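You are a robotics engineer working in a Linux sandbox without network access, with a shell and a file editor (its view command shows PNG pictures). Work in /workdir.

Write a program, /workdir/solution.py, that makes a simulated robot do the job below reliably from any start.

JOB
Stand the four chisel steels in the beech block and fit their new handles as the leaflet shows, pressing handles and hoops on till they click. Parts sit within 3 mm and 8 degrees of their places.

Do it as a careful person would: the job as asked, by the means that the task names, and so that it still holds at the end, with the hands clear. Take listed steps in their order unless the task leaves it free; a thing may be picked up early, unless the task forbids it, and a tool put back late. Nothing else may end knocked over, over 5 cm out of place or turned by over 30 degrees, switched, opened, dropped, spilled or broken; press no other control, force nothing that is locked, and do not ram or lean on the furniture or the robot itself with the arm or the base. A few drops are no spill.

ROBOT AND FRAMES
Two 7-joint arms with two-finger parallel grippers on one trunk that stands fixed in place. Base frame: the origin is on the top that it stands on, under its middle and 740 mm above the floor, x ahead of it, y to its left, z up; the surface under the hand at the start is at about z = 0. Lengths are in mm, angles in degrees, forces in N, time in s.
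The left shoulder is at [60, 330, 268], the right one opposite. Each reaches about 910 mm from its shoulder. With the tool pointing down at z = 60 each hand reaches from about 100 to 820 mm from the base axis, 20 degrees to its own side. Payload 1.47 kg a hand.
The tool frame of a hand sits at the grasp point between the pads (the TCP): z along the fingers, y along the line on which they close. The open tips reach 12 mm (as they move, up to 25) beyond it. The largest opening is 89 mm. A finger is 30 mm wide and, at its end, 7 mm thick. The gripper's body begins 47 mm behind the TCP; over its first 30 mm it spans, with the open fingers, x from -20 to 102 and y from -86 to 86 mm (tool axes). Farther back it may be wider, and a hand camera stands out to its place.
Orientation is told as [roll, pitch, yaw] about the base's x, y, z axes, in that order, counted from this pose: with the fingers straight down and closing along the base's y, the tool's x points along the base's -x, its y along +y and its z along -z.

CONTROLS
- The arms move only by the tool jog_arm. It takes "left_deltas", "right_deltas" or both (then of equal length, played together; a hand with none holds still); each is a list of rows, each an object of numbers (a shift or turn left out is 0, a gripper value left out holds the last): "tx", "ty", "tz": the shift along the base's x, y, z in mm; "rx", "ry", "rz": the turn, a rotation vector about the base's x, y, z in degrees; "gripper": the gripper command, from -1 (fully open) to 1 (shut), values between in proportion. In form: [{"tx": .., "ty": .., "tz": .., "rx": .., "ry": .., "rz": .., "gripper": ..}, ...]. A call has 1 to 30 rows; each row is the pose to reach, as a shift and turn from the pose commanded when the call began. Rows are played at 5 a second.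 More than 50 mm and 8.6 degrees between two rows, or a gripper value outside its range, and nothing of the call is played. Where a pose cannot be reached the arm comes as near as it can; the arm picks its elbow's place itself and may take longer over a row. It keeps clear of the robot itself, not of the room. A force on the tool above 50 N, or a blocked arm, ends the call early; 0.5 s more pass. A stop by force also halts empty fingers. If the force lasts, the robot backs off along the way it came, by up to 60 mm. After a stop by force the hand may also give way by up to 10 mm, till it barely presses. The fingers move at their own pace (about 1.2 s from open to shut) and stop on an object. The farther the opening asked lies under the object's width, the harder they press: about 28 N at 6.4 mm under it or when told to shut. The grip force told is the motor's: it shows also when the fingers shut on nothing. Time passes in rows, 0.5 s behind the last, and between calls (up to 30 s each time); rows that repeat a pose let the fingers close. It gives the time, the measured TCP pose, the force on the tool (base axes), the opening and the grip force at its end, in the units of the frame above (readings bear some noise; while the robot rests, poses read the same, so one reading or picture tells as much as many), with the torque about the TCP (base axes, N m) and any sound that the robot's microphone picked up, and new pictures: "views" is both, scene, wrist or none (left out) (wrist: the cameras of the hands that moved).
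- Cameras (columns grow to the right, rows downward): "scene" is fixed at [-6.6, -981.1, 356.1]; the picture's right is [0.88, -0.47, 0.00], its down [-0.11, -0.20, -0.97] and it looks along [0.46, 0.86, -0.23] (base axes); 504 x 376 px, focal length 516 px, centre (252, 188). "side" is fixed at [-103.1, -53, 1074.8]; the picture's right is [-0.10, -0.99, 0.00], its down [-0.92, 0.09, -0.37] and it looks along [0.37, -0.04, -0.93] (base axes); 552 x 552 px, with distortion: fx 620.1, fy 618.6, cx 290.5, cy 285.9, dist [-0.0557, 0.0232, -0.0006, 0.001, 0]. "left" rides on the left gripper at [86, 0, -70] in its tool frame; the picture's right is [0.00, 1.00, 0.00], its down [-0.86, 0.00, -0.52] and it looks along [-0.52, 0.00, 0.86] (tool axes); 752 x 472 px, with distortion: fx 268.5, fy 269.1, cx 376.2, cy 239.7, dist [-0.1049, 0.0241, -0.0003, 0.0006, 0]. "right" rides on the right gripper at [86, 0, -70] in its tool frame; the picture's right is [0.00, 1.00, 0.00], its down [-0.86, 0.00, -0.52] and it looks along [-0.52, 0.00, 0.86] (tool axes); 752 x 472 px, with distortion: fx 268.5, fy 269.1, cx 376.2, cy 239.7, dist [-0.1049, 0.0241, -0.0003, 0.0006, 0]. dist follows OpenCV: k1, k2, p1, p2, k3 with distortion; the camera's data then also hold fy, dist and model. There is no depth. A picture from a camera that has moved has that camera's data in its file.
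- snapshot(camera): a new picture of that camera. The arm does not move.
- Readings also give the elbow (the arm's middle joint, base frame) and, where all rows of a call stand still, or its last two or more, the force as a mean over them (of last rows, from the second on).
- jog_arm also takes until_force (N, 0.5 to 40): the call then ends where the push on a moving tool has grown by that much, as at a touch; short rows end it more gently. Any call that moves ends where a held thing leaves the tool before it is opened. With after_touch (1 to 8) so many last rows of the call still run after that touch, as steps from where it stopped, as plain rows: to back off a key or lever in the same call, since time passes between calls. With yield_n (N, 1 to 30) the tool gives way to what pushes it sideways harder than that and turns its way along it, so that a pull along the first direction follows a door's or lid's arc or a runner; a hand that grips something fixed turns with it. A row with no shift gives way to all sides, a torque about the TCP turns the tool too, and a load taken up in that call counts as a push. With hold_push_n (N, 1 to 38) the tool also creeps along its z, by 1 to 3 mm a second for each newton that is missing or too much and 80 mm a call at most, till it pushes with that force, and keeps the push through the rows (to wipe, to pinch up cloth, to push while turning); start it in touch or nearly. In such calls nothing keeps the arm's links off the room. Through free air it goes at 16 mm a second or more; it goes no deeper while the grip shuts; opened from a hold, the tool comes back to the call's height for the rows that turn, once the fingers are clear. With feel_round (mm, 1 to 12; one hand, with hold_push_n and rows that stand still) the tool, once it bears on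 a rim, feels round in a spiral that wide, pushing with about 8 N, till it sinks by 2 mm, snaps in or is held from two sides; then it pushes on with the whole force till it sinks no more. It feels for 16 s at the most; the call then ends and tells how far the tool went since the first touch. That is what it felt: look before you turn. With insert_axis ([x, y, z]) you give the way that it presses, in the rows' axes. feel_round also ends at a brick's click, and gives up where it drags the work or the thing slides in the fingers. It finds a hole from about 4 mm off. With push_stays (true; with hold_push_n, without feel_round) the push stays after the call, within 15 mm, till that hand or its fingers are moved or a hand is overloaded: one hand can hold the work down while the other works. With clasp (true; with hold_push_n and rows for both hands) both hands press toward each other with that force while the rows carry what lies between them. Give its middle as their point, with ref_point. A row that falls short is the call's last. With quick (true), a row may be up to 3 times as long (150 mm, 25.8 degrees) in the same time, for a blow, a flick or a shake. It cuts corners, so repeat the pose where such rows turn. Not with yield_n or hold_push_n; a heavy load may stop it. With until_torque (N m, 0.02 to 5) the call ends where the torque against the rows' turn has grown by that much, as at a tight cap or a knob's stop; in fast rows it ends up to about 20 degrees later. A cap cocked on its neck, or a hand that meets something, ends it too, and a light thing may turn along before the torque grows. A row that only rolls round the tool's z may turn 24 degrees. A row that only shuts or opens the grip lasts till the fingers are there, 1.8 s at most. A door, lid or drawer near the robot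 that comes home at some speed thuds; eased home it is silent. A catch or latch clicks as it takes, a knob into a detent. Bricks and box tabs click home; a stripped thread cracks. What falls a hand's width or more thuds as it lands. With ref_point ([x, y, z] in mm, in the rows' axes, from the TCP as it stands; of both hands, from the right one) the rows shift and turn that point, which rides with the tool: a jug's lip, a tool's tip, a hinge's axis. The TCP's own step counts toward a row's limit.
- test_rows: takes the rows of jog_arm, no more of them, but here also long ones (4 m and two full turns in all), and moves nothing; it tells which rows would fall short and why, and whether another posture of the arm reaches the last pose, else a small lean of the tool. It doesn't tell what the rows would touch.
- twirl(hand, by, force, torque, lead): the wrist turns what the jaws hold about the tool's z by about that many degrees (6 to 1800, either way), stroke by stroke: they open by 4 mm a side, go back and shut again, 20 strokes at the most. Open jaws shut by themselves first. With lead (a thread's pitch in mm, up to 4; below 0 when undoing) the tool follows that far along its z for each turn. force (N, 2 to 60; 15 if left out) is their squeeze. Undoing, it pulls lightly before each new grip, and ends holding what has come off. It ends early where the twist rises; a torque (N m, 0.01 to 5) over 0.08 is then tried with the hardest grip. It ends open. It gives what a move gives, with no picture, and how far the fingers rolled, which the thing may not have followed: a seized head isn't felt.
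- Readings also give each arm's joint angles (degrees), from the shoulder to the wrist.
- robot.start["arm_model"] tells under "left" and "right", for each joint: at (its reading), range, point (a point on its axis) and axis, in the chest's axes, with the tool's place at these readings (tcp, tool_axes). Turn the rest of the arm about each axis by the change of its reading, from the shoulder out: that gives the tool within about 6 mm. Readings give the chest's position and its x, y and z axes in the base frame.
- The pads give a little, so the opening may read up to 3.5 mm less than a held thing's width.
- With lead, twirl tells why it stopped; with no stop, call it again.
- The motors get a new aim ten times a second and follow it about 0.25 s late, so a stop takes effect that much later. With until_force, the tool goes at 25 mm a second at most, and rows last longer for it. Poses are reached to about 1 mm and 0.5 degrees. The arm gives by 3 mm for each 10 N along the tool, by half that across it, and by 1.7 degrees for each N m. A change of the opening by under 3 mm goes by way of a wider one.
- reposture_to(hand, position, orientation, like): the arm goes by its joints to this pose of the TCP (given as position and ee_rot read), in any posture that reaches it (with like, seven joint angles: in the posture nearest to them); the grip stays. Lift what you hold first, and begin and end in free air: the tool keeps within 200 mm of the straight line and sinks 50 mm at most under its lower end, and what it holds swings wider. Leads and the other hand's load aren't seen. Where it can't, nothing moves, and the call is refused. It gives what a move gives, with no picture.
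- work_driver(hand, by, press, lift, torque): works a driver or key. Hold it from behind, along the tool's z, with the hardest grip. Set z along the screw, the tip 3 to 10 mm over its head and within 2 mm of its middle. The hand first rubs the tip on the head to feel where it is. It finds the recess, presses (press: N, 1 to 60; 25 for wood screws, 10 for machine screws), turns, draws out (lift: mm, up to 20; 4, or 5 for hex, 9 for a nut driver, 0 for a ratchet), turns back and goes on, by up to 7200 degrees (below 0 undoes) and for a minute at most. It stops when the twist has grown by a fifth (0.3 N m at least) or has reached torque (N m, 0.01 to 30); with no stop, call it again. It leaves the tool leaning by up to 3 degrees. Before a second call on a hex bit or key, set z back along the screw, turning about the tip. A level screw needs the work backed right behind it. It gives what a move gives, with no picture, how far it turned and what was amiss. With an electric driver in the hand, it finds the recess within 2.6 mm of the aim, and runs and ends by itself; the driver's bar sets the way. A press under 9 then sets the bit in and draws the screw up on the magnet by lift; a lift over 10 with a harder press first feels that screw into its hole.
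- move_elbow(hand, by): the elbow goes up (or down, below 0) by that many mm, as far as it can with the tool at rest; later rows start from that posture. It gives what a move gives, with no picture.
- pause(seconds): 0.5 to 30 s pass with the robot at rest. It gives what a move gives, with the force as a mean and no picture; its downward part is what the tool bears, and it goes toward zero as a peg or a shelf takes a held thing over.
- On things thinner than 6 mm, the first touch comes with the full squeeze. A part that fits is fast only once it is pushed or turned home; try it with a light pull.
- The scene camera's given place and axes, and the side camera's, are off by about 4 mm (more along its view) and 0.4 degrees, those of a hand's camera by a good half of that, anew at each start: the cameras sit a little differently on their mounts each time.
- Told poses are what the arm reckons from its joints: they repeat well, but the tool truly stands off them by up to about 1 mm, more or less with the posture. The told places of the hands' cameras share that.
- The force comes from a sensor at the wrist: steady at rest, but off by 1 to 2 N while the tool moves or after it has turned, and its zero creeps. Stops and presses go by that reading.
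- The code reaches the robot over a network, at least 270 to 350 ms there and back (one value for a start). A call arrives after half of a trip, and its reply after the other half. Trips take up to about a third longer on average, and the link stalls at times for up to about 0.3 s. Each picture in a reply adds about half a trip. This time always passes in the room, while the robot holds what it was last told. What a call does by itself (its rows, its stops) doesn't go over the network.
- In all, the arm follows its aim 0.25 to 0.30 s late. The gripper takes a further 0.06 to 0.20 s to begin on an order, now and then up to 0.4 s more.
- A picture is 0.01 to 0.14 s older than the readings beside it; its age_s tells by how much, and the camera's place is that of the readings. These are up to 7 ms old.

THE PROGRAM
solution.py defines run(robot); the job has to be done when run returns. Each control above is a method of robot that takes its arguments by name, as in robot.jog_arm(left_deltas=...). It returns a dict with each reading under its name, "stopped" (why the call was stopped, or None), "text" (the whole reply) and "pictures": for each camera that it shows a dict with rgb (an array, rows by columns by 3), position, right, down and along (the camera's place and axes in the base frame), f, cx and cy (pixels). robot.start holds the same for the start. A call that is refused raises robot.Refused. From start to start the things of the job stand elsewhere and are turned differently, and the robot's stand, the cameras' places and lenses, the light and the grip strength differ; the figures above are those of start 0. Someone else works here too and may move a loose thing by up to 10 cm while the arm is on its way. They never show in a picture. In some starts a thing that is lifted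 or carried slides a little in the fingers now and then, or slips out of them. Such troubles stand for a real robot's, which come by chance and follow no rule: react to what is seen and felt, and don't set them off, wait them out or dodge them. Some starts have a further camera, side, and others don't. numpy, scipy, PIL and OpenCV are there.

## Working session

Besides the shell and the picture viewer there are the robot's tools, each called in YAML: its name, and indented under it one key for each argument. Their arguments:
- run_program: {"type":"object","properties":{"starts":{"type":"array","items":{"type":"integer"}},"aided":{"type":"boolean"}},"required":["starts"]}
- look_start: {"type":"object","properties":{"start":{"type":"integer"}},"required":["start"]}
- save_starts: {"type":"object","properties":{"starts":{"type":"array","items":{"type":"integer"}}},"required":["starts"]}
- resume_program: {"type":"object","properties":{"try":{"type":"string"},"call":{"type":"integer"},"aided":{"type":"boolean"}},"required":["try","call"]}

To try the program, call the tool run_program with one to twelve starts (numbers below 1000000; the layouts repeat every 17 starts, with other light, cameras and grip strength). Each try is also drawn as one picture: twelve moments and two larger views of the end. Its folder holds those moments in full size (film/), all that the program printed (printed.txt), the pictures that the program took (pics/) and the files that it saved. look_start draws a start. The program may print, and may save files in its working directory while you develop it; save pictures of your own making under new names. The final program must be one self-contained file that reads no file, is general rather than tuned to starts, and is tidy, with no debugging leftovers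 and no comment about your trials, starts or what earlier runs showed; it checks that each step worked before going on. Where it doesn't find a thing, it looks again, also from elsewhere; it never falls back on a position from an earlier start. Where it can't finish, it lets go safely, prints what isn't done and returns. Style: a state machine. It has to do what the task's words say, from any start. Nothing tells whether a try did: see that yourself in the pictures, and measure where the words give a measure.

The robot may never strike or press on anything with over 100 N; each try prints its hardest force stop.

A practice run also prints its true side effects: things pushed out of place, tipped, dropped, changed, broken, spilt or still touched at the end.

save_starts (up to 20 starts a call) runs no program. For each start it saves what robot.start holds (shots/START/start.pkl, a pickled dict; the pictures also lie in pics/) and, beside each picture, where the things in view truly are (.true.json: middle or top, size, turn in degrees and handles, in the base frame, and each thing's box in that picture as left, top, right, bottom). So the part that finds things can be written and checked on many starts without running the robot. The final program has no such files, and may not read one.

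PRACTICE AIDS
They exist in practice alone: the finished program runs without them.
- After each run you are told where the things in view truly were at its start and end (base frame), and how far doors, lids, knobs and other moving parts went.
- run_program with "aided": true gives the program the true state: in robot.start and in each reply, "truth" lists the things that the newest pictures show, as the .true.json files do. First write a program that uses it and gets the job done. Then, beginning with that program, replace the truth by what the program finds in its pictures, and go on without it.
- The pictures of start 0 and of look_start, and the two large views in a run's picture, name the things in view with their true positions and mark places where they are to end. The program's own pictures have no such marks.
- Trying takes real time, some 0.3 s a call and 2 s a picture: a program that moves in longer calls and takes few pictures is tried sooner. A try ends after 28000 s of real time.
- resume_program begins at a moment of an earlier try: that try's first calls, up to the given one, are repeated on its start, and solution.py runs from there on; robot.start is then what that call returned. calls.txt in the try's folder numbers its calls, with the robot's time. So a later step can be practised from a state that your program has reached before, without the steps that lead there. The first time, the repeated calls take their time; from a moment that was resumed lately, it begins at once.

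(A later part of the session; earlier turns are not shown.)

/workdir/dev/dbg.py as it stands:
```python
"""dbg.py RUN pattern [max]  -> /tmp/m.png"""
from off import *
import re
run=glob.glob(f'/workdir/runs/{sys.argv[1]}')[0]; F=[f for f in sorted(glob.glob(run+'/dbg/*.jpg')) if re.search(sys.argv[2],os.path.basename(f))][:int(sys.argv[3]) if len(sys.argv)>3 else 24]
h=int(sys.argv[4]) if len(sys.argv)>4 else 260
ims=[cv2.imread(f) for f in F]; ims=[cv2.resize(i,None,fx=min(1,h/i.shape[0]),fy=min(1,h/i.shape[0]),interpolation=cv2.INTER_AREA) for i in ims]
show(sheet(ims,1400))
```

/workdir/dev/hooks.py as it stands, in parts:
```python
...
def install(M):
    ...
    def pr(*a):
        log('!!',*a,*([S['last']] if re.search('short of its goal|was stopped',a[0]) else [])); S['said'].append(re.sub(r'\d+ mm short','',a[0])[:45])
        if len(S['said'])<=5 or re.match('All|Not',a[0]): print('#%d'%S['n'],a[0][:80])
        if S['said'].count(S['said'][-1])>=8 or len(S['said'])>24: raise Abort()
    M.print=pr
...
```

View /tmp/m.png

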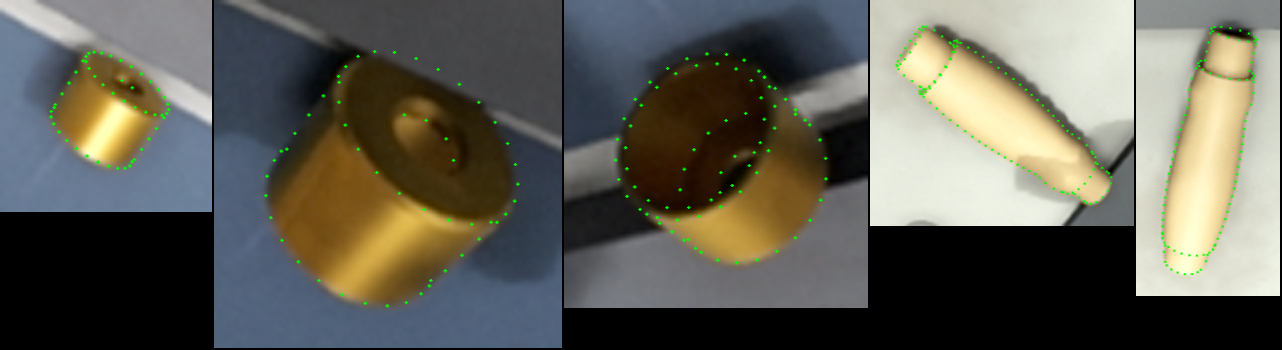

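```bash
cd /workdir; sed -i "s/>=8 or len(S\['said'\])>24/>=30 or len(S['said'])>60/" dev/hooks.py; cd dev; (timeout 560 python3 t_find.py 34 35 36 37 38 39 40 41 42 > /tmp/f1.txt &  timeout 560 python3 t_find.py 43 44 45 46 47 48 49 50 > /tmp/f2.txt; wait); cat /tmp/f1.txt /tmp/f2.txt | cut -c1-170; cat ../solution.py
```

```text
34 True True 3+36s | han 0.57 | fer 0.63 | chi 0.47 | hoo 0.57 sh 0.48 0.50 0.47 0.45 210
35 True True 3+26s | han 0.64 | fer 0.70 | chi 0.60 | hoo 0.73 sh 0.65 0.68 0.67 0.63 210
36 True True 3+27s | han 0.55 | fer 0.74 | chi 0.54 | hoo 0.59 sh 0.60 0.66 0.62 0.57 213
37 True True 3+25s | han 0.53 | fer 0.60 | chi 0.59 | hoo 0.62 (d1 0/180) sh 0.67 0.70 0.66 0.62 213
38 True True 3+28s | han 0.68 | fer 0.75 | chi 0.54 | hoo 0.53 sh 0.65 0.65 0.66 0.48 215
39 True True 3+32s | han 0.42 | fer 0.57 | chi 0.51 | hoo 0.57 sh 0.61 0.63 0.57 0.56 215
40 True True 3+27s | han 0.69 | fer 0.77 | chi 0.62 | hoo 0.77 sh 0.68 0.69 0.69 0.64 218
41 True True 3+34s | han 0.65 | fer 0.54 | chi 0.47 (d3 93/90) | hoo 0.62 sh 0.68 0.60 0.61 0.50 218
42 True True 3+32s | han 0.75 | fer 0.78 | chi 0.52 | hoo 0.58 sh 0.67 0.72 0.66 0.47 218
43 True True 3+35s | han 0.65 | fer 0.57 | chi 0.48 | hoo 0.70 sh 0.60 0.60 0.59 0.43 203
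44 True True 3+36s | han 0.68 | fer 0.70 | chi 0.47 (d4 82/86) | hoo 0.71 sh 0.59 0.60 0.54 0.44 208
45 True True 3+35s | han 0.63 | fer 0.65 | chi 0.51 | hoo 0.70 sh 0.61 0.59 0.58 0.45 215
46 True True 3+25s | han 0.62 | fer 0.67 | chi 0.58 | hoo 0.62 sh 0.63 0.65 0.58 0.58 215
47 True True 3+26s | han 0.62 | fer 0.63 | chi 0.57 | hoo 0.55 sh 0.65 0.67 0.64 0.50 215
48 True True 3+27s | han 0.65 | fer 0.56 | chi 0.50 | hoo 0.69 sh 0.61 0.63 0.53 0.60 216
49 True True 3+27s | han 0.61 | fer 0.75 | chi 0.60 | hoo 0.70 sh 0.69 0.70 0.69 0.58 217
50 True True 3+26s | han 0.61 | fer 0.74 | chi 0.57 | hoo 0.68 sh 0.64 0.70 0.64 0.63 217
import sys; sys.path.insert(0,'/workdir'); sys.path.insert(0,'/workdir/dev')
import main, hooks
def run(robot):
    S,log,done=hooks.install(main)
    try: main.run(robot)
    except S['Abort']: print('ABORTED')
    finally: done()
```

run_program:
  starts: [85,86,104,88,89,90,91,93,94,99,101,109]
  aided: true

```text
start 85: the program ran to its end; ended at 1070 s after 477 calls; force stops 0; side effects: none; picture: runs/029_start85/film.png
truly, at the start (base frame, mm): narrow chisel steel middle [469.0, 135.0, 88.0], turned -90.0 degrees; brass ferrule middle [468.0, 275.0, 20.0], turned -151.0 degrees; medium chisel steel middle [389.0, 215.0, 88.0], turned -90.0 degrees; brass ferrule middle [503.0, 96.0, 20.0], turned 45.0 degrees; wide chisel steel middle [469.0, 215.0, 88.0], turned -90.0 degrees; brass ferrule middle [233.0, -12.0, 20.0], turned -133.0 degrees; broadest chisel steel middle [483.0, 26.0, 19.0], turned -176.0 degrees; brass ferrule middle [166.0, 217.0, 8.0], turned -59.0 degrees; ash handle middle [351.0, -335.0, 69.0], turned -56.0 degrees; steel hoop middle [434.0, -87.0, 18.0], turned -14.0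 degrees; boxwood handle middle [482.0, -314.0, 69.0], turned 111.0 degrees; steel hoop middle [523.0, -434.0, 14.0], turned -63.0 degrees; stained handle middle [158.0, -248.0, 15.0], turned -92.0 degrees; steel hoop middle [323.0, -442.0, 18.0], turned -139.0 degrees; walnut handle middle [259.0, -429.0, 69.0], turned 76.0 degrees; steel hoop middle [243.0, -140.0, 18.0], turned 48.0 degrees
truly, at the end (base frame, mm): narrow chisel steel middle [334.0, 17.0, 100.0], turned -89.0 degrees; brass ferrule middle [334.0, -217.0, 148.0], turned 150.0 degrees; medium chisel steel middle [334.0, -60.0, 100.0], turned -90.0 degrees; brass ferrule middle [334.0, -60.0, 148.0], turned 29.0 degrees; wide chisel steel middle [336.0, -138.0, 100.0], turned -90.0 degrees; brass ferrule middle [334.0, 18.0, 148.0], turned -149.0 degrees; broadest chisel steel middle [334.0, -217.0, 100.0], turned -90.0 degrees; brass ferrule middle [336.0, -138.0, 148.0], turned -104.0 degrees; ash handle middle [334.0, 17.0, 200.0], turned 3.0 degrees; steel hoop middle [334.0, 17.0, 249.0], turned -1.0 degrees; boxwood handle middle [334.0, -60.0, 200.0], turned 156.0 degrees; steel hoop middle [333.0, -217.0, 249.0], turned 66.0 degrees; stained handle middle [336.0, -138.0, 200.0], turned -30.0 degrees; steel hoop middle [334.0, -60.0, 249.0], turned -78.0 degrees; walnut handle middle [334.0, -217.0, 200.0], turned 92.0 degrees; steel hoop middle [336.0, -138.0, 249.0], turned 64.0 degrees
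#477 All four chisels are fitted.
0 troubles calls 477 t 1070 cpu 63 MB 222

start 86: the program ran to its end; ended at 1048 s after 461 calls; force stops 0; side effects: none; picture: runs/029_start86/film.png
truly, at the start (base frame, mm): narrow chisel steel middle [419.0, 385.0, 88.0], turned -90.0 degrees; brass ferrule middle [314.0, 557.0, 8.0], turned -158.0 degrees; medium chisel steel middle [339.0, 465.0, 88.0], turned -90.0 degrees; brass ferrule middle [200.0, 133.0, 20.0], turned 142.0 degrees; wide chisel steel middle [419.0, 465.0, 88.0], turned -90.0 degrees; brass ferrule middle [379.0, 509.0, 20.0], turned -171.0 degrees; broadest chisel steel middle [458.0, 86.0, 19.0], turned -175.0 degrees; brass ferrule middle [397.0, 153.0, 20.0], turned 154.0 degrees; ash handle middle [123.0, -9.0, 57.0], turned 42.0 degrees; steel hoop middle [90.0, -209.0, 6.0], turned 66.0 degrees; boxwood handle middle [515.0, -101.0, 57.0], turned 74.0 degrees; steel hoop middle [410.0, 57.0, 18.0], turned 85.0 degrees; stained handle middle [459.0, -139.0, 69.0], turned -158.0 degrees; steel hoop middle [172.0, 219.0, 18.0], turned -173.0 degrees; walnut handle middle [382.0, -140.0, 69.0], turned 137.0 degrees; steel hoop middle [364.0, 84.0, 18.0], turned -26.0 degrees
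truly, at the end (base frame, mm): narrow chisel steel middle [284.0, 267.0, 100.0], turned -91.0 degrees; brass ferrule middle [285.0, 34.0, 148.0], turned 113.0 degrees; medium chisel steel middle [285.0, 189.0, 100.0], turned -90.0 degrees; brass ferrule middle [285.0, 190.0, 148.0], turned 141.0 degrees; wide chisel steel middle [286.0, 111.0, 100.0], turned -90.0 degrees; brass ferrule middle [286.0, 111.0, 148.0], turned 113.0 degrees; broadest chisel steel middle [284.0, 34.0, 100.0], turned 90.0 degrees; brass ferrule middle [284.0, 267.0, 148.0], turned 171.0 degrees; ash handle middle [283.0, 267.0, 200.0], turned 46.0 degrees; steel hoop middle [286.0, 111.0, 249.0], turned 6.0 degrees; boxwood handle middle [285.0, 189.0, 200.0], turned 133.0 degrees; steel hoop middle [285.0, 189.0, 249.0], turned 85.0 degrees; stained handle middle [286.0, 111.0, 200.0], turned -114.0 degrees; steel hoop middle [284.0, 34.0, 249.0], turned 173.0 degrees; walnut handle middle [284.0, 34.0, 200.0], turned 167.0 degrees; steel hoop middle [283.0, 267.0, 249.0], turned 6.0 degrees
#104 take: the left arm was stopped: stopped in row 6 (left hand): the held thing lef
#106 a 30 mm steel is not where it was
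#336 locate: the left arm was stopped: stopped in row 8 (left hand): the arm was bloc
#461 All four chisels are fitted.
3 troubles calls 461 t 1048 cpu 59 MB 241

start 104: the program ran to its end; ended at 946 s after 435 calls; force stops 0; side effects: none; picture: runs/029_start104/film.png
truly, at the start (base frame, mm): narrow chisel steel middle [469.0, 235.0, 88.0], turned -90.0 degrees; brass ferrule middle [423.0, 69.0, 20.0], turned -119.0 degrees; medium chisel steel middle [389.0, 315.0, 88.0], turned -90.0 degrees; brass ferrule middle [462.0, 177.0, 20.0], turned 162.0 degrees; wide chisel steel middle [469.0, 315.0, 88.0], turned -90.0 degrees; brass ferrule middle [562.0, 328.0, 8.0], turned -28.0 degrees; broadest chisel steel middle [506.0, 377.0, 17.0], turned -94.0 degrees; brass ferrule middle [231.0, 63.0, 20.0], turned 144.0 degrees; ash handle middle [458.0, -448.0, 15.0], turned 175.0 degrees; steel hoop middle [414.0, -127.0, 18.0], turned -16.0 degrees; boxwood handle middle [453.0, -257.0, 69.0], turned -126.0 degrees; steel hoop middle [247.0, -43.0, 18.0], turned 125.0 degrees; stained handle middle [565.0, -251.0, 57.0], turned 45.0 degrees; steel hoop middle [523.0, -326.0, 14.0], turned -21.0 degrees; walnut handle middle [375.0, -249.0, 69.0], turned -117.0 degrees; steel hoop middle [208.0, -340.0, 14.0], turned 30.0 degrees
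truly, at the end (base frame, mm): narrow chisel steel middle [334.0, 117.0, 100.0], turned -94.0 degrees; brass ferrule middle [334.0, 116.0, 148.0], turned -119.0 degrees; medium chisel steel middle [335.0, 39.0, 100.0], turned -90.0 degrees; brass ferrule middle [335.0, 39.0, 148.0], turned 134.0 degrees; wide chisel steel middle [334.0, -39.0, 100.0], turned -90.0 degrees; brass ferrule middle [334.0, -117.0, 148.0], turned -89.0 degrees; broadest chisel steel middle [334.0, -117.0, 100.0], turned -90.0 degrees; brass ferrule middle [334.0, -39.0, 148.0], turned 140.0 degrees; ash handle middle [333.0, 117.0, 200.0], turned -179.0 degrees; steel hoop middle [334.0, 39.0, 249.0], turned 15.0 degrees; boxwood handle middle [334.0, 39.0, 200.0], turned -96.0 degrees; steel hoop middle [333.0, 117.0, 249.0], turned 125.0 degrees; stained handle middle [334.0, -39.0, 200.0], turned 15.0 degrees; steel hoop middle [333.0, -39.0, 249.0], turned 78.0 degrees; walnut handle middle [334.0, -117.0, 200.0], turned -87.0 degrees; steel hoop middle [333.0, -117.0, 249.0], turned 54.0 degrees
#317 set_down: the right arm was stopped: stopped in row 4 (right hand): the held thi
#319 a hoop is not where it was
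#371 a hoop is not where it was
#435 All four chisels are fitted.
3 troubles calls 435 t 945 cpu 64 MB 239

start 88: the program ran to its end; ended at 1333 s after 583 calls; force stops 0; side effects: none; picture: runs/029_start88/film.png
truly, at the start (base frame, mm): narrow chisel steel middle [469.0, 235.0, 88.0], turned -90.0 degrees; brass ferrule middle [526.0, 243.0, 14.0], turned -76.0 degrees; medium chisel steel middle [389.0, 315.0, 88.0], turned -90.0 degrees; brass ferrule middle [217.0, 329.0, 20.0], turned 4.0 degrees; wide chisel steel middle [469.0, 315.0, 88.0], turned -90.0 degrees; brass ferrule middle [427.0, 365.0, 20.0], turned 178.0 degrees; broadest chisel steel middle [249.0, 96.0, 20.0], turned -148.0 degrees; brass ferrule middle [491.0, 109.0, 20.0], turned 115.0 degrees; ash handle middle [443.0, -261.0, 69.0], turned -43.0 degrees; steel hoop middle [251.0, -444.0, 6.0], turned 114.0 degrees; boxwood handle middle [218.0, -109.0, 69.0], turned -164.0 degrees; steel hoop middle [398.0, -429.0, 6.0], turned 4.0 degrees; stained handle middle [293.0, -238.0, 69.0], turned -29.0 degrees; steel hoop middle [461.0, -85.0, 18.0], turned 143.0 degrees; walnut handle middle [472.0, -371.0, 69.0], turned -118.0 degrees; steel hoop middle [463.0, -142.0, 18.0], turned 94.0 degrees
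truly, at the end (base frame, mm): narrow chisel steel middle [334.0, 117.0, 100.0], turned -90.0 degrees; brass ferrule middle [334.0, -117.0, 148.0], turned -148.0 degrees; medium chisel steel middle [334.0, 39.0, 100.0], turned -90.0 degrees; brass ferrule middle [335.0, 39.0, 148.0], turned -41.0 degrees; wide chisel steel middle [334.0, -39.0, 100.0], turned -90.0 degrees; brass ferrule middle [334.0, 117.0, 148.0], turned 139.0 degrees; broadest chisel steel middle [334.0, -117.0, 100.0], turned -90.0 degrees; brass ferrule middle [335.0, -39.0, 148.0], turned 89.0 degrees; ash handle middle [334.0, 117.0, 200.0], turned -15.0 degrees; steel hoop middle [334.0, -39.0, 249.0], turned -171.0 degrees; boxwood handle middle [334.0, 39.0, 200.0], turned -162.0 degrees; steel hoop middle [333.0, -117.0, 249.0], turned -37.0 degrees; stained handle middle [334.0, -39.0, 200.0], turned -13.0 degrees; steel hoop middle [334.0, 117.0, 249.0], turned 158.0 degrees; walnut handle middle [333.0, -117.0, 200.0], turned -73.0 degrees; steel hoop middle [334.0, 39.0, 249.0], turned 125.0 degrees
#48 take: the left arm was stopped: stopped in row 6 (left hand): the held thing lef
#50 a 10 mm steel is not where it was
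#123 take: the fingers did not get hold of the 30 mm steel
#184 a ferrule is not where it was
#306 align: the handle has left the fingers
#583 All four chisels are fitted.
6 troubles calls 583 t 1333 cpu 78 MB 223

start 89: the program ran to its end; ended at 970 s after 433 calls; force stops 0; side effects: none; picture: runs/029_start89/film.png
truly, at the start (base frame, mm): narrow chisel steel middle [469.0, 235.0, 88.0], turned -90.0 degrees; brass ferrule middle [388.0, 358.0, 20.0], turned 153.0 degrees; medium chisel steel middle [389.0, 315.0, 88.0], turned -90.0 degrees; brass ferrule middle [466.0, 17.0, 20.0], turned -176.0 degrees; wide chisel steel middle [469.0, 315.0, 88.0], turned -90.0 degrees; brass ferrule middle [340.0, 263.0, 20.0], turned -130.0 degrees; broadest chisel steel middle [423.0, 187.0, 19.0], turned 170.0 degrees; brass ferrule middle [235.0, 259.0, 20.0], turned 131.0 degrees; ash handle middle [220.0, -319.0, 69.0], turned -129.0 degrees; steel hoop middle [339.0, -198.0, 18.0], turned -80.0 degrees; boxwood handle middle [247.0, -133.0, 69.0], turned 15.0 degrees; steel hoop middle [437.0, -376.0, 18.0], turned -7.0 degrees; stained handle middle [232.0, -49.0, 69.0], turned -98.0 degrees; steel hoop middle [445.0, -251.0, 18.0], turned -56.0 degrees; walnut handle middle [462.0, -74.0, 69.0], turned 121.0 degrees; steel hoop middle [252.0, -397.0, 14.0], turned 73.0 degrees
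truly, at the end (base frame, mm): narrow chisel steel middle [334.0, 118.0, 100.0], turned -90.0 degrees; brass ferrule middle [335.0, -117.0, 148.0], turned 93.0 degrees; medium chisel steel middle [334.0, 39.0, 100.0], turned -90.0 degrees; brass ferrule middle [334.0, 118.0, 148.0], turned -174.0 degrees; wide chisel steel middle [334.0, -39.0, 100.0], turned -90.0 degrees; brass ferrule middle [335.0, -39.0, 148.0], turned -174.0 degrees; broadest chisel steel middle [334.0, -117.0, 100.0], turned 90.0 degrees; brass ferrule middle [334.0, 39.0, 148.0], turned 93.0 degrees; ash handle middle [334.0, 118.0, 200.0], turned -39.0 degrees; steel hoop middle [333.0, 118.0, 249.0], turned -51.0 degrees; boxwood handle middle [334.0, 39.0, 200.0], turned 15.0 degrees; steel hoop middle [334.0, -39.0, 249.0], turned 39.0 degrees; stained handle middle [334.0, -39.0, 200.0], turned -114.0 degrees; steel hoop middle [334.0, 39.0, 249.0], turned -12.0 degrees; walnut handle middle [334.0, -117.0, 200.0], turned 129.0 degrees; steel hoop middle [334.0, -117.0, 249.0], turned 33.0 degrees
#433 All four chisels are fitted.
0 troubles calls 433 t 970 cpu 73 MB 225

start 90: the program ran to its end; ended at 1179 s after 526 calls; force stops 0; side effects: none; picture: runs/029_start90/film.png
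truly, at the start (base frame, mm): narrow chisel steel middle [469.0, 135.0, 88.0], turned -90.0 degrees; brass ferrule middle [393.0, 281.0, 20.0], turned 178.0 degrees; medium chisel steel middle [389.0, 215.0, 88.0], turned -90.0 degrees; brass ferrule middle [271.0, 304.0, 12.0], turned -1.0 degrees; wide chisel steel middle [469.0, 215.0, 88.0], turned -90.0 degrees; brass ferrule middle [288.0, 92.0, 20.0], turned 154.0 degrees; broadest chisel steel middle [234.0, -37.0, 16.0], turned -51.0 degrees; brass ferrule middle [171.0, 44.0, 8.0], turned 8.0 degrees; ash handle middle [157.0, -128.0, 15.0], turned 78.0 degrees; steel hoop middle [249.0, -366.0, 18.0], turned 14.0 degrees; boxwood handle middle [424.0, -391.0, 69.0], turned -143.0 degrees; steel hoop middle [152.0, -225.0, 6.0], turned 19.0 degrees; stained handle middle [430.0, -182.0, 69.0], turned 146.0 degrees; steel hoop middle [470.0, -485.0, 18.0], turned -37.0 degrees; walnut handle middle [225.0, -481.0, 69.0], turned -178.0 degrees; steel hoop middle [181.0, -311.0, 6.0], turned 57.0 degrees
truly, at the end (base frame, mm): narrow chisel steel middle [334.0, 17.0, 100.0], turned -90.0 degrees; brass ferrule middle [335.0, -139.0, 148.0], turned 120.0 degrees; medium chisel steel middle [335.0, -61.0, 100.0], turned -90.0 degrees; brass ferrule middle [334.0, -217.0, 148.0], turned 3.0 degrees; wide chisel steel middle [334.0, -139.0, 100.0], turned -90.0 degrees; brass ferrule middle [335.0, 18.0, 148.0], turned 154.0 degrees; broadest chisel steel middle [335.0, -217.0, 100.0], turned -90.0 degrees; brass ferrule middle [335.0, -62.0, 148.0], turned 22.0 degrees; ash handle middle [334.0, 17.0, 200.0], turned 45.0 degrees; steel hoop middle [334.0, -61.0, 249.0], turned 74.0 degrees; boxwood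 handle middle [334.0, -61.0, 200.0], turned -98.0 degrees; steel hoop middle [334.0, -139.0, 249.0], turned 4.0 degrees; stained handle middle [334.0, -139.0, 200.0], turned 161.0 degrees; steel hoop middle [334.0, -217.0, 249.0], turned 8.0 degrees; walnut handle middle [334.0, -217.0, 200.0], turned -149.0 degrees; steel hoop middle [334.0, 17.0, 249.0], turned 102.0 degrees
#219 a ferrule is not where it was
#526 All four chisels are fitted.
1 troubles calls 526 t 1179 cpu 70 MB 220

start 91: the program ran to its end; ended at 1140 s after 495 calls; force stops 0; side effects: none; picture: runs/029_start91/film.png
truly, at the start (base frame, mm): narrow chisel steel middle [469.0, 235.0, 88.0], turned -90.0 degrees; brass ferrule middle [263.0, 346.0, 20.0], turned 100.0 degrees; medium chisel steel middle [389.0, 315.0, 88.0], turned -90.0 degrees; brass ferrule middle [251.0, -27.0, 20.0], turned -47.0 degrees; wide chisel steel middle [469.0, 315.0, 88.0], turned -90.0 degrees; brass ferrule middle [242.0, 198.0, 20.0], turned -90.0 degrees; broadest chisel steel middle [217.0, 154.0, 15.0], turned -123.0 degrees; brass ferrule middle [422.0, 13.0, 20.0], turned -170.0 degrees; ash handle middle [534.0, -252.0, 57.0], turned -85.0 degrees; steel hoop middle [471.0, -340.0, 18.0], turned -104.0 degrees; boxwood handle middle [496.0, -133.0, 69.0], turned -96.0 degrees; steel hoop middle [182.0, -341.0, 6.0], turned -85.0 degrees; stained handle middle [171.0, -171.0, 57.0], turned 102.0 degrees; steel hoop middle [244.0, -96.0, 18.0], turned -145.0 degrees; walnut handle middle [433.0, -47.0, 69.0], turned 2.0 degrees; steel hoop middle [371.0, -220.0, 18.0], turned -156.0 degrees
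truly, at the end (base frame, mm): narrow chisel steel middle [334.0, 117.0, 100.0], turned -90.0 degrees; brass ferrule middle [335.0, 117.0, 148.0], turned 55.0 degrees; medium chisel steel middle [334.0, 39.0, 100.0], turned 90.0 degrees; brass ferrule middle [334.0, 39.0, 148.0], turned -49.0 degrees; wide chisel steel middle [334.0, -39.0, 100.0], turned -90.0 degrees; brass ferrule middle [334.0, -117.0, 148.0], turned -120.0 degrees; broadest chisel steel middle [334.0, -117.0, 100.0], turned 90.0 degrees; brass ferrule middle [335.0, -38.0, 148.0], turned 174.0 degrees; ash handle middle [334.0, 117.0, 200.0], turned -39.0 degrees; steel hoop middle [334.0, 39.0, 249.0], turned -44.0 degrees; boxwood handle middle [334.0, 39.0, 200.0], turned -66.0 degrees; steel hoop middle [334.0, -117.0, 249.0], turned 140.0 degrees; stained handle middle [334.0, -39.0, 200.0], turned 11.0 degrees; steel hoop middle [334.0, -39.0, 249.0], turned -145.0 degrees; walnut handle middle [334.0, -117.0, 200.0], turned -13.0 degrees; steel hoop middle [334.0, 117.0, 249.0], turned -111.0 degrees
#66 carry: the left arm was stopped: stopped in row 11 (left hand): the held thing l
#68 a 16 mm steel is not where it was
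#495 All four chisels are fitted.
2 troubles calls 495 t 1140 cpu 77 MB 216

start 93: the program ran to its end; ended at 1109 s after 486 calls; force stops 0; side effects: none; picture: runs/029_start93/film.png
truly, at the start (base frame, mm): narrow chisel steel middle [419.0, 285.0, 88.0], turned -90.0 degrees; brass ferrule middle [201.0, 386.0, 20.0], turned -105.0 degrees; medium chisel steel middle [339.0, 365.0, 88.0], turned -90.0 degrees; brass ferrule middle [517.0, 371.0, 8.0], turned -27.0 degrees; wide chisel steel middle [419.0, 365.0, 88.0], turned -90.0 degrees; brass ferrule middle [340.0, 417.0, 20.0], turned 70.0 degrees; broadest chisel steel middle [405.0, 484.0, 12.0], turned 11.0 degrees; brass ferrule middle [420.0, 216.0, 20.0], turned 94.0 degrees; ash handle middle [139.0, 66.0, 57.0], turned 143.0 degrees; steel hoop middle [200.0, 8.0, 18.0], turned 154.0 degrees; boxwood handle middle [413.0, -89.0, 69.0], turned 180.0 degrees; steel hoop middle [84.0, -210.0, 6.0], turned 93.0 degrees; stained handle middle [370.0, -198.0, 69.0], turned -174.0 degrees; steel hoop middle [334.0, -144.0, 18.0], turned -40.0 degrees; walnut handle middle [452.0, -331.0, 69.0], turned -146.0 degrees; steel hoop middle [216.0, -348.0, 14.0], turned 32.0 degrees
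truly, at the end (base frame, mm): narrow chisel steel middle [286.0, 167.0, 100.0], turned -90.0 degrees; brass ferrule middle [284.0, 12.0, 148.0], turned -177.0 degrees; medium chisel steel middle [284.0, 89.0, 100.0], turned -90.0 degrees; brass ferrule middle [285.0, -67.0, 148.0], turned -82.0 degrees; wide chisel steel middle [284.0, 11.0, 100.0], turned -90.0 degrees; brass ferrule middle [285.0, 167.0, 148.0], turned 13.0 degrees; broadest chisel steel middle [284.0, -67.0, 100.0], turned -90.0 degrees; brass ferrule middle [284.0, 89.0, 148.0], turned 62.0 degrees; ash handle middle [286.0, 167.0, 200.0], turned -171.0 degrees; steel hoop middle [284.0, 89.0, 249.0], turned 169.0 degrees; boxwood handle middle [284.0, 89.0, 200.0], turned -165.0 degrees; steel hoop middle [283.0, 11.0, 249.0], turned 79.0 degrees; stained handle middle [283.0, 11.0, 200.0], turned -143.0 degrees; steel hoop middle [286.0, 167.0, 249.0], turned -10.0 degrees; walnut handle middle [284.0, -67.0, 200.0], turned -101.0 degrees; steel hoop middle [284.0, -67.0, 249.0], turned 52.0 degrees
#186 carry: the left arm was stopped: stopped in row 18 (left hand): the held thing l
#188 a ferrule is not where it was
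#358 carry: the right arm was stopped: stopped in row 1 (right hand): the held thing 
#360 a hoop is not where it was
#486 All four chisels are fitted.
4 troubles calls 486 t 1109 cpu 60 MB 241

start 94: the program ran to its end; ended at 1040 s after 451 calls; force stops 0; side effects: none; picture: runs/029_start94/film.png
truly, at the start (base frame, mm): narrow chisel steel middle [469.0, 385.0, 88.0], turned -90.0 degrees; brass ferrule middle [201.0, 119.0, 8.0], turned -102.0 degrees; medium chisel steel middle [389.0, 465.0, 88.0], turned -90.0 degrees; brass ferrule middle [397.0, 536.0, 20.0], turned -118.0 degrees; wide chisel steel middle [469.0, 465.0, 88.0], turned -90.0 degrees; brass ferrule middle [163.0, 367.0, 8.0], turned 171.0 degrees; broadest chisel steel middle [434.0, 217.0, 21.0], turned 133.0 degrees; brass ferrule middle [533.0, 464.0, 8.0], turned -45.0 degrees; ash handle middle [326.0, -194.0, 69.0], turned 3.0 degrees; steel hoop middle [125.0, 211.0, 6.0], turned -14.0 degrees; boxwood handle middle [432.0, 136.0, 69.0], turned 58.0 degrees; steel hoop middle [437.0, -295.0, 6.0], turned 178.0 degrees; stained handle middle [329.0, -49.0, 69.0], turned 54.0 degrees; steel hoop middle [229.0, 68.0, 18.0], turned -89.0 degrees; walnut handle middle [174.0, 64.0, 57.0], turned 57.0 degrees; steel hoop middle [412.0, -143.0, 18.0], turned 38.0 degrees
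truly, at the end (base frame, mm): narrow chisel steel middle [334.0, 267.0, 100.0], turned -90.0 degrees; brass ferrule middle [335.0, 189.0, 148.0], turned -72.0 degrees; medium chisel steel middle [334.0, 189.0, 100.0], turned -90.0 degrees; brass ferrule middle [336.0, 111.0, 148.0], turned 168.0 degrees; wide chisel steel middle [336.0, 112.0, 100.0], turned -90.0 degrees; brass ferrule middle [335.0, 33.0, 148.0], turned -173.0 degrees; broadest chisel steel middle [336.0, 33.0, 100.0], turned -90.0 degrees; brass ferrule middle [334.0, 267.0, 148.0], turned -74.0 degrees; ash handle middle [334.0, 267.0, 200.0], turned 48.0 degrees; steel hoop middle [334.0, 189.0, 249.0], turned 17.0 degrees; boxwood handle middle [334.0, 189.0, 200.0], turned 58.0 degrees; steel hoop middle [336.0, 33.0, 249.0], turned -136.0 degrees; stained handle middle [337.0, 112.0, 200.0], turned 69.0 degrees; steel hoop middle [337.0, 112.0, 249.0], turned -74.0 degrees; walnut handle middle [336.0, 33.0, 200.0], turned 71.0 degrees; steel hoop middle [333.0, 267.0, 249.0], turned 82.0 degrees
#120 approach: the left arm can't get there
#185 approach: the left arm can't get there
#451 All four chisels are fitted.
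2 troubles calls 451 t 1040 cpu 59 MB 222

start 99: the program ran to its end; ended at 1147 s after 505 calls; force stops 0; side effects: none; picture: runs/029_start99/film.png
truly, at the start (base frame, mm): narrow chisel steel middle [419.0, 85.0, 88.0], turned -90.0 degrees; brass ferrule middle [139.0, -60.0, 8.0], turned 141.0 degrees; medium chisel steel middle [339.0, 165.0, 88.0], turned -90.0 degrees; brass ferrule middle [268.0, 251.0, 13.0], turned -150.0 degrees; wide chisel steel middle [419.0, 165.0, 88.0], turned -90.0 degrees; brass ferrule middle [334.0, 214.0, 20.0], turned 8.0 degrees; broadest chisel steel middle [161.0, -141.0, 15.0], turned -142.0 degrees; brass ferrule middle [429.0, -159.0, 20.0], turned -139.0 degrees; ash handle middle [368.0, -326.0, 69.0], turned -43.0 degrees; steel hoop middle [107.0, -123.0, 6.0], turned -10.0 degrees; boxwood handle middle [371.0, -176.0, 69.0], turned 133.0 degrees; stained handle middle [371.0, -256.0, 69.0], turned 46.0 degrees; steel hoop middle [456.0, -270.0, 18.0], turned -14.0 degrees; walnut handle middle [224.0, -527.0, 69.0], turned 82.0 degrees; steel hoop middle [378.0, -119.0, 18.0], turned 12.0 degrees; beech handling block middle [285.0, -150.0, 41.0], turned -90.0 degrees
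truly, at the end (base frame, mm): narrow chisel steel middle [286.0, -33.0, 100.0], turned -90.0 degrees; brass ferrule middle [286.0, -189.0, 148.0], turned 157.0 degrees; medium chisel steel middle [286.0, -111.0, 100.0], turned -90.0 degrees; brass ferrule middle [286.0, -267.0, 148.0], turned 155.0 degrees; wide chisel steel middle [286.0, -189.0, 100.0], turned -90.0 degrees; brass ferrule middle [286.0, -111.0, 148.0], turned -39.0 degrees; broadest chisel steel middle [286.0, -267.0, 100.0], turned -90.0 degrees; brass ferrule middle [285.0, -33.0, 148.0], turned -108.0 degrees; ash handle middle [286.0, -33.0, 200.0], turned 1.0 degrees; steel hoop middle [287.0, -189.0, 249.0], turned -54.0 degrees; boxwood handle middle [286.0, -111.0, 200.0], turned 147.0 degrees; steel hoop middle [286.0, -111.0, 249.0], turned -159.0 degrees; stained handle middle [287.0, -189.0, 200.0], turned 77.0 degrees; steel hoop middle [287.0, -267.0, 249.0], turned -13.0 degrees; walnut handle middle [286.0, -267.0, 200.0], turned 112.0 degrees; steel hoop middle [286.0, -33.0, 249.0], turned 27.0 degrees
#87 the 22 mm steel stopped 41 mm short of its seat
#221 approach: the left arm can't get there
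#505 All four chisels are fitted.
2 troubles calls 505 t 1147 cpu 67 MB 239

start 101: the program ran to its end; ended at 1289 s after 557 calls; force stops 0; side effects: none; picture: runs/029_start101/film.png
truly, at the start (base frame, mm): narrow chisel steel middle [419.0, 285.0, 88.0], turned -90.0 degrees; brass ferrule middle [278.0, 430.0, 20.0], turned 158.0 degrees; medium chisel steel middle [339.0, 365.0, 88.0], turned -90.0 degrees; brass ferrule middle [399.0, 161.0, 20.0], turned 119.0 degrees; wide chisel steel middle [419.0, 365.0, 88.0], turned -90.0 degrees; brass ferrule middle [248.0, 324.0, 20.0], turned -38.0 degrees; broadest chisel steel middle [569.0, 433.0, 7.0], turned -52.0 degrees; brass ferrule middle [130.0, 88.0, 8.0], turned -4.0 degrees; ash handle middle [281.0, -196.0, 69.0], turned -175.0 degrees; steel hoop middle [158.0, 2.0, 14.0], turned -103.0 degrees; boxwood handle middle [43.0, -96.0, 15.0], turned 139.0 degrees; steel hoop middle [426.0, -64.0, 18.0], turned 118.0 degrees; stained handle middle [380.0, -332.0, 69.0], turned -33.0 degrees; steel hoop middle [379.0, 115.0, 18.0], turned -19.0 degrees; walnut handle middle [205.0, -323.0, 27.0], turned 96.0 degrees; steel hoop middle [556.0, -208.0, 6.0], turned 122.0 degrees
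truly, at the end (base frame, mm): narrow chisel steel middle [286.0, 168.0, 100.0], turned -90.0 degrees; brass ferrule middle [284.0, -66.0, 148.0], turned 75.0 degrees; medium chisel steel middle [286.0, 90.0, 100.0], turned -90.0 degrees; brass ferrule middle [286.0, 168.0, 148.0], turned 101.0 degrees; wide chisel steel middle [284.0, 12.0, 100.0], turned -90.0 degrees; brass ferrule middle [285.0, 90.0, 148.0], turned -84.0 degrees; broadest chisel steel middle [284.0, -66.0, 100.0], turned -90.0 degrees; brass ferrule middle [285.0, 12.0, 148.0], turned -35.0 degrees; ash handle middle [287.0, 168.0, 200.0], turned -140.0 degrees; steel hoop middle [284.0, -66.0, 249.0], turned -149.0 degrees; boxwood handle middle [286.0, 90.0, 200.0], turned 75.0 degrees; steel hoop middle [286.0, 90.0, 249.0], turned 142.0 degrees; stained handle middle [284.0, 12.0, 200.0], turned 28.0 degrees; steel hoop middle [287.0, 168.0, 249.0], turned -20.0 degrees; walnut handle middle [284.0, -66.0, 200.0], turned -179.0 degrees; steel hoop middle [284.0, 12.0, 249.0], turned 166.0 degrees
#208 carry: the left arm was stopped: stopped in row 17 (left hand): the held thing l
#210 a ferrule is not where it was
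#296 carry: no way found for the right arm
#420 a hoop is not where it was
#490 the hoop stopped 16 mm short of its seat
#557 All four chisels are fitted.
5 troubles calls 557 t 1289 cpu 68 MB 232

start 109: the program ran to its end; ended at 1493 s after 713 calls; force stops 0; side effects: none; picture: runs/029_start109/film.png
truly, at the start (base frame, mm): narrow chisel steel middle [469.0, 135.0, 88.0], turned -90.0 degrees; brass ferrule middle [171.0, 86.0, 8.0], turned 127.0 degrees; medium chisel steel middle [389.0, 215.0, 88.0], turned -90.0 degrees; brass ferrule middle [525.0, 162.0, 13.0], turned 63.0 degrees; wide chisel steel middle [469.0, 215.0, 88.0], turned -90.0 degrees; brass ferrule middle [546.0, 209.0, 8.0], turned 68.0 degrees; broadest chisel steel middle [502.0, 301.0, 10.0], turned -99.0 degrees; brass ferrule middle [156.0, 203.0, 8.0], turned -20.0 degrees; ash handle middle [447.0, -117.0, 69.0], turned 76.0 degrees; steel hoop middle [220.0, -146.0, 18.0], turned -157.0 degrees; boxwood handle middle [464.0, -238.0, 69.0], turned 21.0 degrees; steel hoop middle [414.0, -284.0, 18.0], turned 89.0 degrees; stained handle middle [466.0, -59.0, 69.0], turned -174.0 degrees; steel hoop middle [208.0, -309.0, 14.0], turned 37.0 degrees; walnut handle middle [463.0, -183.0, 69.0], turned 71.0 degrees; steel hoop middle [244.0, -484.0, 18.0], turned -121.0 degrees
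truly, at the end (base frame, mm): narrow chisel steel middle [334.0, 17.0, 100.0], turned -90.0 degrees; brass ferrule middle [336.0, -61.0, 148.0], turned 96.0 degrees; medium chisel steel middle [336.0, -61.0, 100.0], turned -92.0 degrees; brass ferrule middle [335.0, -217.0, 148.0], turned -127.0 degrees; wide chisel steel middle [336.0, -139.0, 100.0], turned -90.0 degrees; brass ferrule middle [336.0, -139.0, 148.0], turned 23.0 degrees; broadest chisel steel middle [334.0, -217.0, 100.0], turned -90.0 degrees; brass ferrule middle [334.0, 17.0, 148.0], turned -19.0 degrees; ash handle middle [334.0, 17.0, 200.0], turned 91.0 degrees; steel hoop middle [336.0, -139.0, 249.0], turned -141.0 degrees; boxwood handle middle [337.0, -61.0, 200.0], turned 51.0 degrees; steel hoop middle [334.0, 17.0, 249.0], turned 135.0 degrees; stained handle middle [336.0, -139.0, 200.0], turned -174.0 degrees; steel hoop middle [334.0, -217.0, 249.0], turned 58.0 degrees; walnut handle middle [334.0, -217.0, 200.0], turned 71.0 degrees; steel hoop middle [337.0, -61.0, 249.0], turned -29.0 degrees
#114 the 30 mm steel stopped 30 mm short of its seat
#122 the 30 mm steel stopped 29 mm short of its seat
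#130 the 30 mm steel stopped 29 mm short of its seat
#138 the 30 mm steel stopped 29 mm short of its seat
#146 the 30 mm steel stopped 30 mm short of its seat
#713 All four chisels are fitted.
29 troubles calls 713 t 1493 cpu 111 MB 242
```

```bash
cd /workdir; grep -n -B8 -A8 'arm was bloc' runs/029_start86/log.txt | cut -c1-420 | head -30; echo ======; sed -n 28,62p runs/029_start109/log.txt | cut -c1-170
```

```text
147-    orient hoop lean 0  conv 0.00 -> 0.13 TRUE[ 0.6 -0.7  0.2] t0
148-    plan hoop left 1.7 fit +0 +1 w 27.6 43.6 z 39.6
149-    fit hoop 1 0.79 [409.5  58.1  17.8] d [0.1 0.4 0. ] lean 0 TRUE[ 0.5 -1.1  0.2] t0
150-   #325 jog_arm 4  [416.1  59.9  39.5] F [-0.1  0.   0. ] w 43.2
151-    held 0.66 [0.5 0.9 0.2] [ 0.5  1.4 -0. ] TRUE[ 0.8 -0.9 -0.1] t2
152-    sight_chisel 0.56 [  5.    0.1 129.2] axis [1.9 0.1] [289.4 190.4 198.4] TRUE[-0.4 -1.4  0.6] t2
153-   #332 jog_arm 3 STOP row 12:  heard: snap [297.8 191.6 269.8] F [-0.8  0.3 -1. ] w 27.2
154-#334 t743 locate hoop [171.7 219.8  17.2] -> slot 2
155:   #336 jog_arm  STOP row 8: the arm was blocked (arm near the robot's b [177.  175.7 234.1] F [-0.7 -0.5  0.3] w 88.7
156:!! locate: the left arm was stopped: stopped in row 8 (left hand): the arm was blocked (arm near the robot's body); the commanded pose is now the measured one ('left', [5.7, -73.3, 45.1, 152.2, 22.6, 93.4, -105.2], [177.0, 175.7, 234.1], [-0.7, -0.5, 0.3], ['t: 745.7', 'left_gripper_width: 88.7', 'left_grip_force: 0.0', 'right_gripper_width: 47.5'])
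157-#336 t746 recover
158-#337 t747 search_nearby
159-    is_in_place 0.87 [ 0.5 -0.1 -0.1] [-0.  0.  0.]
160-    is_in_place 0.78 [ 0.3 -0.  -0.1] [ 0. -0. -0.]
161-    found hoo(171,219,0)0.76 hoo(90,-209,0)0.75 missing []
162-#347 t772 locate hoop [  90.5 -209.5    5.8] -> slot 2
163-    fit hoop 1 0.68 [  91.4 -207.3    6.3] d [0.9 2.2 0.5] lean 0 TRUE[-1.4 -1.7 -0.3] t0
164-    fit hoop 2 0.75 [  91.  -206.9    6.3] d [-0.4  0.4 -0. ] lean 0 TRUE[-1.  -2.1 -0.3] t0
======
   #87 jog_arm 3 STOP row 23:  [ 336.5 -139.   167.1] F [-0.1  0.3  0.1] w 6.7
    check 0.57 [-0.6  0.3 30.3] axis [-0.6  0.1] [ 335.9 -138.4  100.3] TRUE[-1.9 -0.6 -0.3] t1 y-90
#89 t217 locate 30 mm steel [503.  302.6  11.2] -> slot 3
    fit 30 mm steel 1 0.46 [503.3 302.2   9.9] d [ 0.3 -0.4 -1.3] lean 94 TRUE[-1.3 -1.2  0.1] t90 y-99
    fit 30 mm steel 2 0.50 [503.3 302.6  10.8] d [0.  0.4 0.9] lean 94 TRUE[-1.3 -1.6 -0.8] t90 y-99
    plan 30 mm steel right 18.7 fit -33 +59 w 6.6 15.6 z 30.9
    shows 0.34 [ 0.2 -0.3  0.8] [-0.1 -0.5 -1.2] [503.3 302.6  10.8]
   #103 jog_arm 4 STOP row 15:  [435.  312.1  30. ] F [ 0.  -0.1  0.7] w 16.0
    held 0.42 [  1.1   0.8 -11. ] [-0.1  2.   0.7] TRUE[-0.9 -0.4 12.6] t5 y-61 my y-270
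    sight_slot 0.77 [-0.4 -0.5  0. ] [ 0. -0.  0.]
    held 0.41 [-0.   0.1  0. ] [-0.  -0.   0.1] TRUE[-1.2 -0.2 12. ] t4 y-61 my y-269
    sight_slot 0.77 [ 0.  -0.1  0. ] [ 0. -0. -0.]
   #112 jog_arm 3 STOP row 11:  [ 358.8 -218.8  208.9] F [ 0.1 -0.2  0.2] w 6.7
   #113 jog_arm 8 STOP row 3:  [ 359.2 -218.5  209. ] F [0.  0.2 0.7] w 6.7
   #114 jog_arm 14 STOP row 4:  [ 358.8 -218.4  209.1] F [ 0.3 -0.1  0.8] w 6.7
!! the 30 mm steel stopped 30 mm short of its seat
    held 0.47 [-0.1  0.2  0. ] [ 0.1  0.5 -0.1] TRUE[-1.8 -0.6 12.5] t4 y-61 my y90
    sight_slot 0.75 [ 0.1 -0.1  0. ] [0.  0.  0.1]
   #120 jog_arm 3 STOP row 10:  [ 359.1 -217.9  209. ] F [-0.1 -0.3  0.3] w 6.7
   #121 jog_arm 8 STOP row 3:  [ 359.6 -217.8  208.8] F [-0.1 -0.3  0.4] w 6.7
   #122 jog_arm 14 STOP row 4:  [ 359.3 -218.2  208.7] F [0.1 0.  0.9] w 6.7
!! the 30 mm steel stopped 29 mm short of its seat
    held 0.44 [-0.2  0.1  0. ] [-0.1  0.2 -0. ] TRUE[-1.7 -1.2 12.1] t5 y-61 my y90
    sight_slot 0.74 [-0.3  0.1  0. ] [ 0.  -0.  -0.1]
   #128 jog_arm 3 STOP row 10:  [ 358.8 -217.3  208.9] F [ 0.  -0.2  0.8] w 6.7
   #129 jog_arm 8 STOP row 3:  [ 359.2 -217.2  208.8] F [0.1 0.  0.6] w 6.7
   #130 jog_arm 14 STOP row 4:  [ 359.7 -217.4  208.7] F [0.8 0.1 1.4] w 6.7
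!! the 30 mm steel stopped 29 mm short of its seat
    held 0.41 [ 0.   0.1 -0. ] [-0.3  0.7 -0. ] TRUE[-2.  -0.3 12.9] t4 y-62 my y90
    sight_slot 0.74 [0.6 0.  0. ] [ 0.  -0.   0.1]
   #136 jog_arm 3 STOP row 10:  [ 359.  -219.2  208.9] F [ 0.2 -0.1  0.2] w 6.7
   #137 jog_arm 8 STOP row 3:  [ 359.4 -219.1  208.8] F [-0.1 -0.1  0.5] w 6.7
   #138 jog_arm 14 STOP row 4:  [ 359.8 -219.2  208.5] F [0.6 0.3 1.2] w 6.7
!! the 30 mm steel stopped 29 mm short of its seat
    held 0.38 [ 0.   0.2 -0. ] [-0.3  0.4 -0.1] TRUE[-1.9 -0.3 12.2] t5 y-61 my y-270
```

```bash
cd /workdir; python3 dev/dbg.py 029_start109 '^(09[0-9]|10[0-9])_.*(fit|held|shows)' 8 330; grep -n '!!\|plan' runs/029_start109/log.txt | sed -n 18,40p | cut -c1-120
```

```text
118:!! the 30 mm steel stopped 28 mm short of its seat
124:!! the 30 mm steel stopped 28 mm short of its seat
132:!! the 30 mm steel stopped 28 mm short of its seat
138:!! the 30 mm steel stopped 28 mm short of its seat
139:!! insert: the 30 mm steel won't go on
147:!! the 30 mm steel stopped 28 mm short of its seat
153:!! the 30 mm steel stopped 28 mm short of its seat
159:!! the 30 mm steel stopped 27 mm short of its seat
165:!! the 30 mm steel stopped 28 mm short of its seat
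171:!! the 30 mm steel stopped 27 mm short of its seat
177:!! the 30 mm steel stopped 28 mm short of its seat
183:!! the 30 mm steel stopped 28 mm short of its seat
189:!! the 30 mm steel stopped 27 mm short of its seat
190:!! insert: the 30 mm steel won't go on
202:    plan 30 mm steel right 10.7 fit +40 -44 w 6.6 22.6 z 42.1
216:    plan ferrule left 4.5 fit -30 -29 w 23 39 z 32.4
227:    plan ferrule right 1.8 fit +0 +1 w 23 39 z 27.7
240:    plan ferrule left 0.8 fit +0 +0 w 23 39 z 27.7
251:    plan ferrule left 11.0 PARK [271.2 251.3  11.6] -1 -45 w 23 39 z 34.9
259:    plan ferrule right 2.1 fit +0 -3 w 23 39 z 39.6
270:    plan handle right 0.1 fit +0 +0 w 31.6 47.6 z 87.7
281:    plan handle right 0.1 fit +0 -1 w 31.6 47.6 z 87.7
289:    plan handle right 0.1 fit +0 -1 w 31.6 47.6 z 87.7
```

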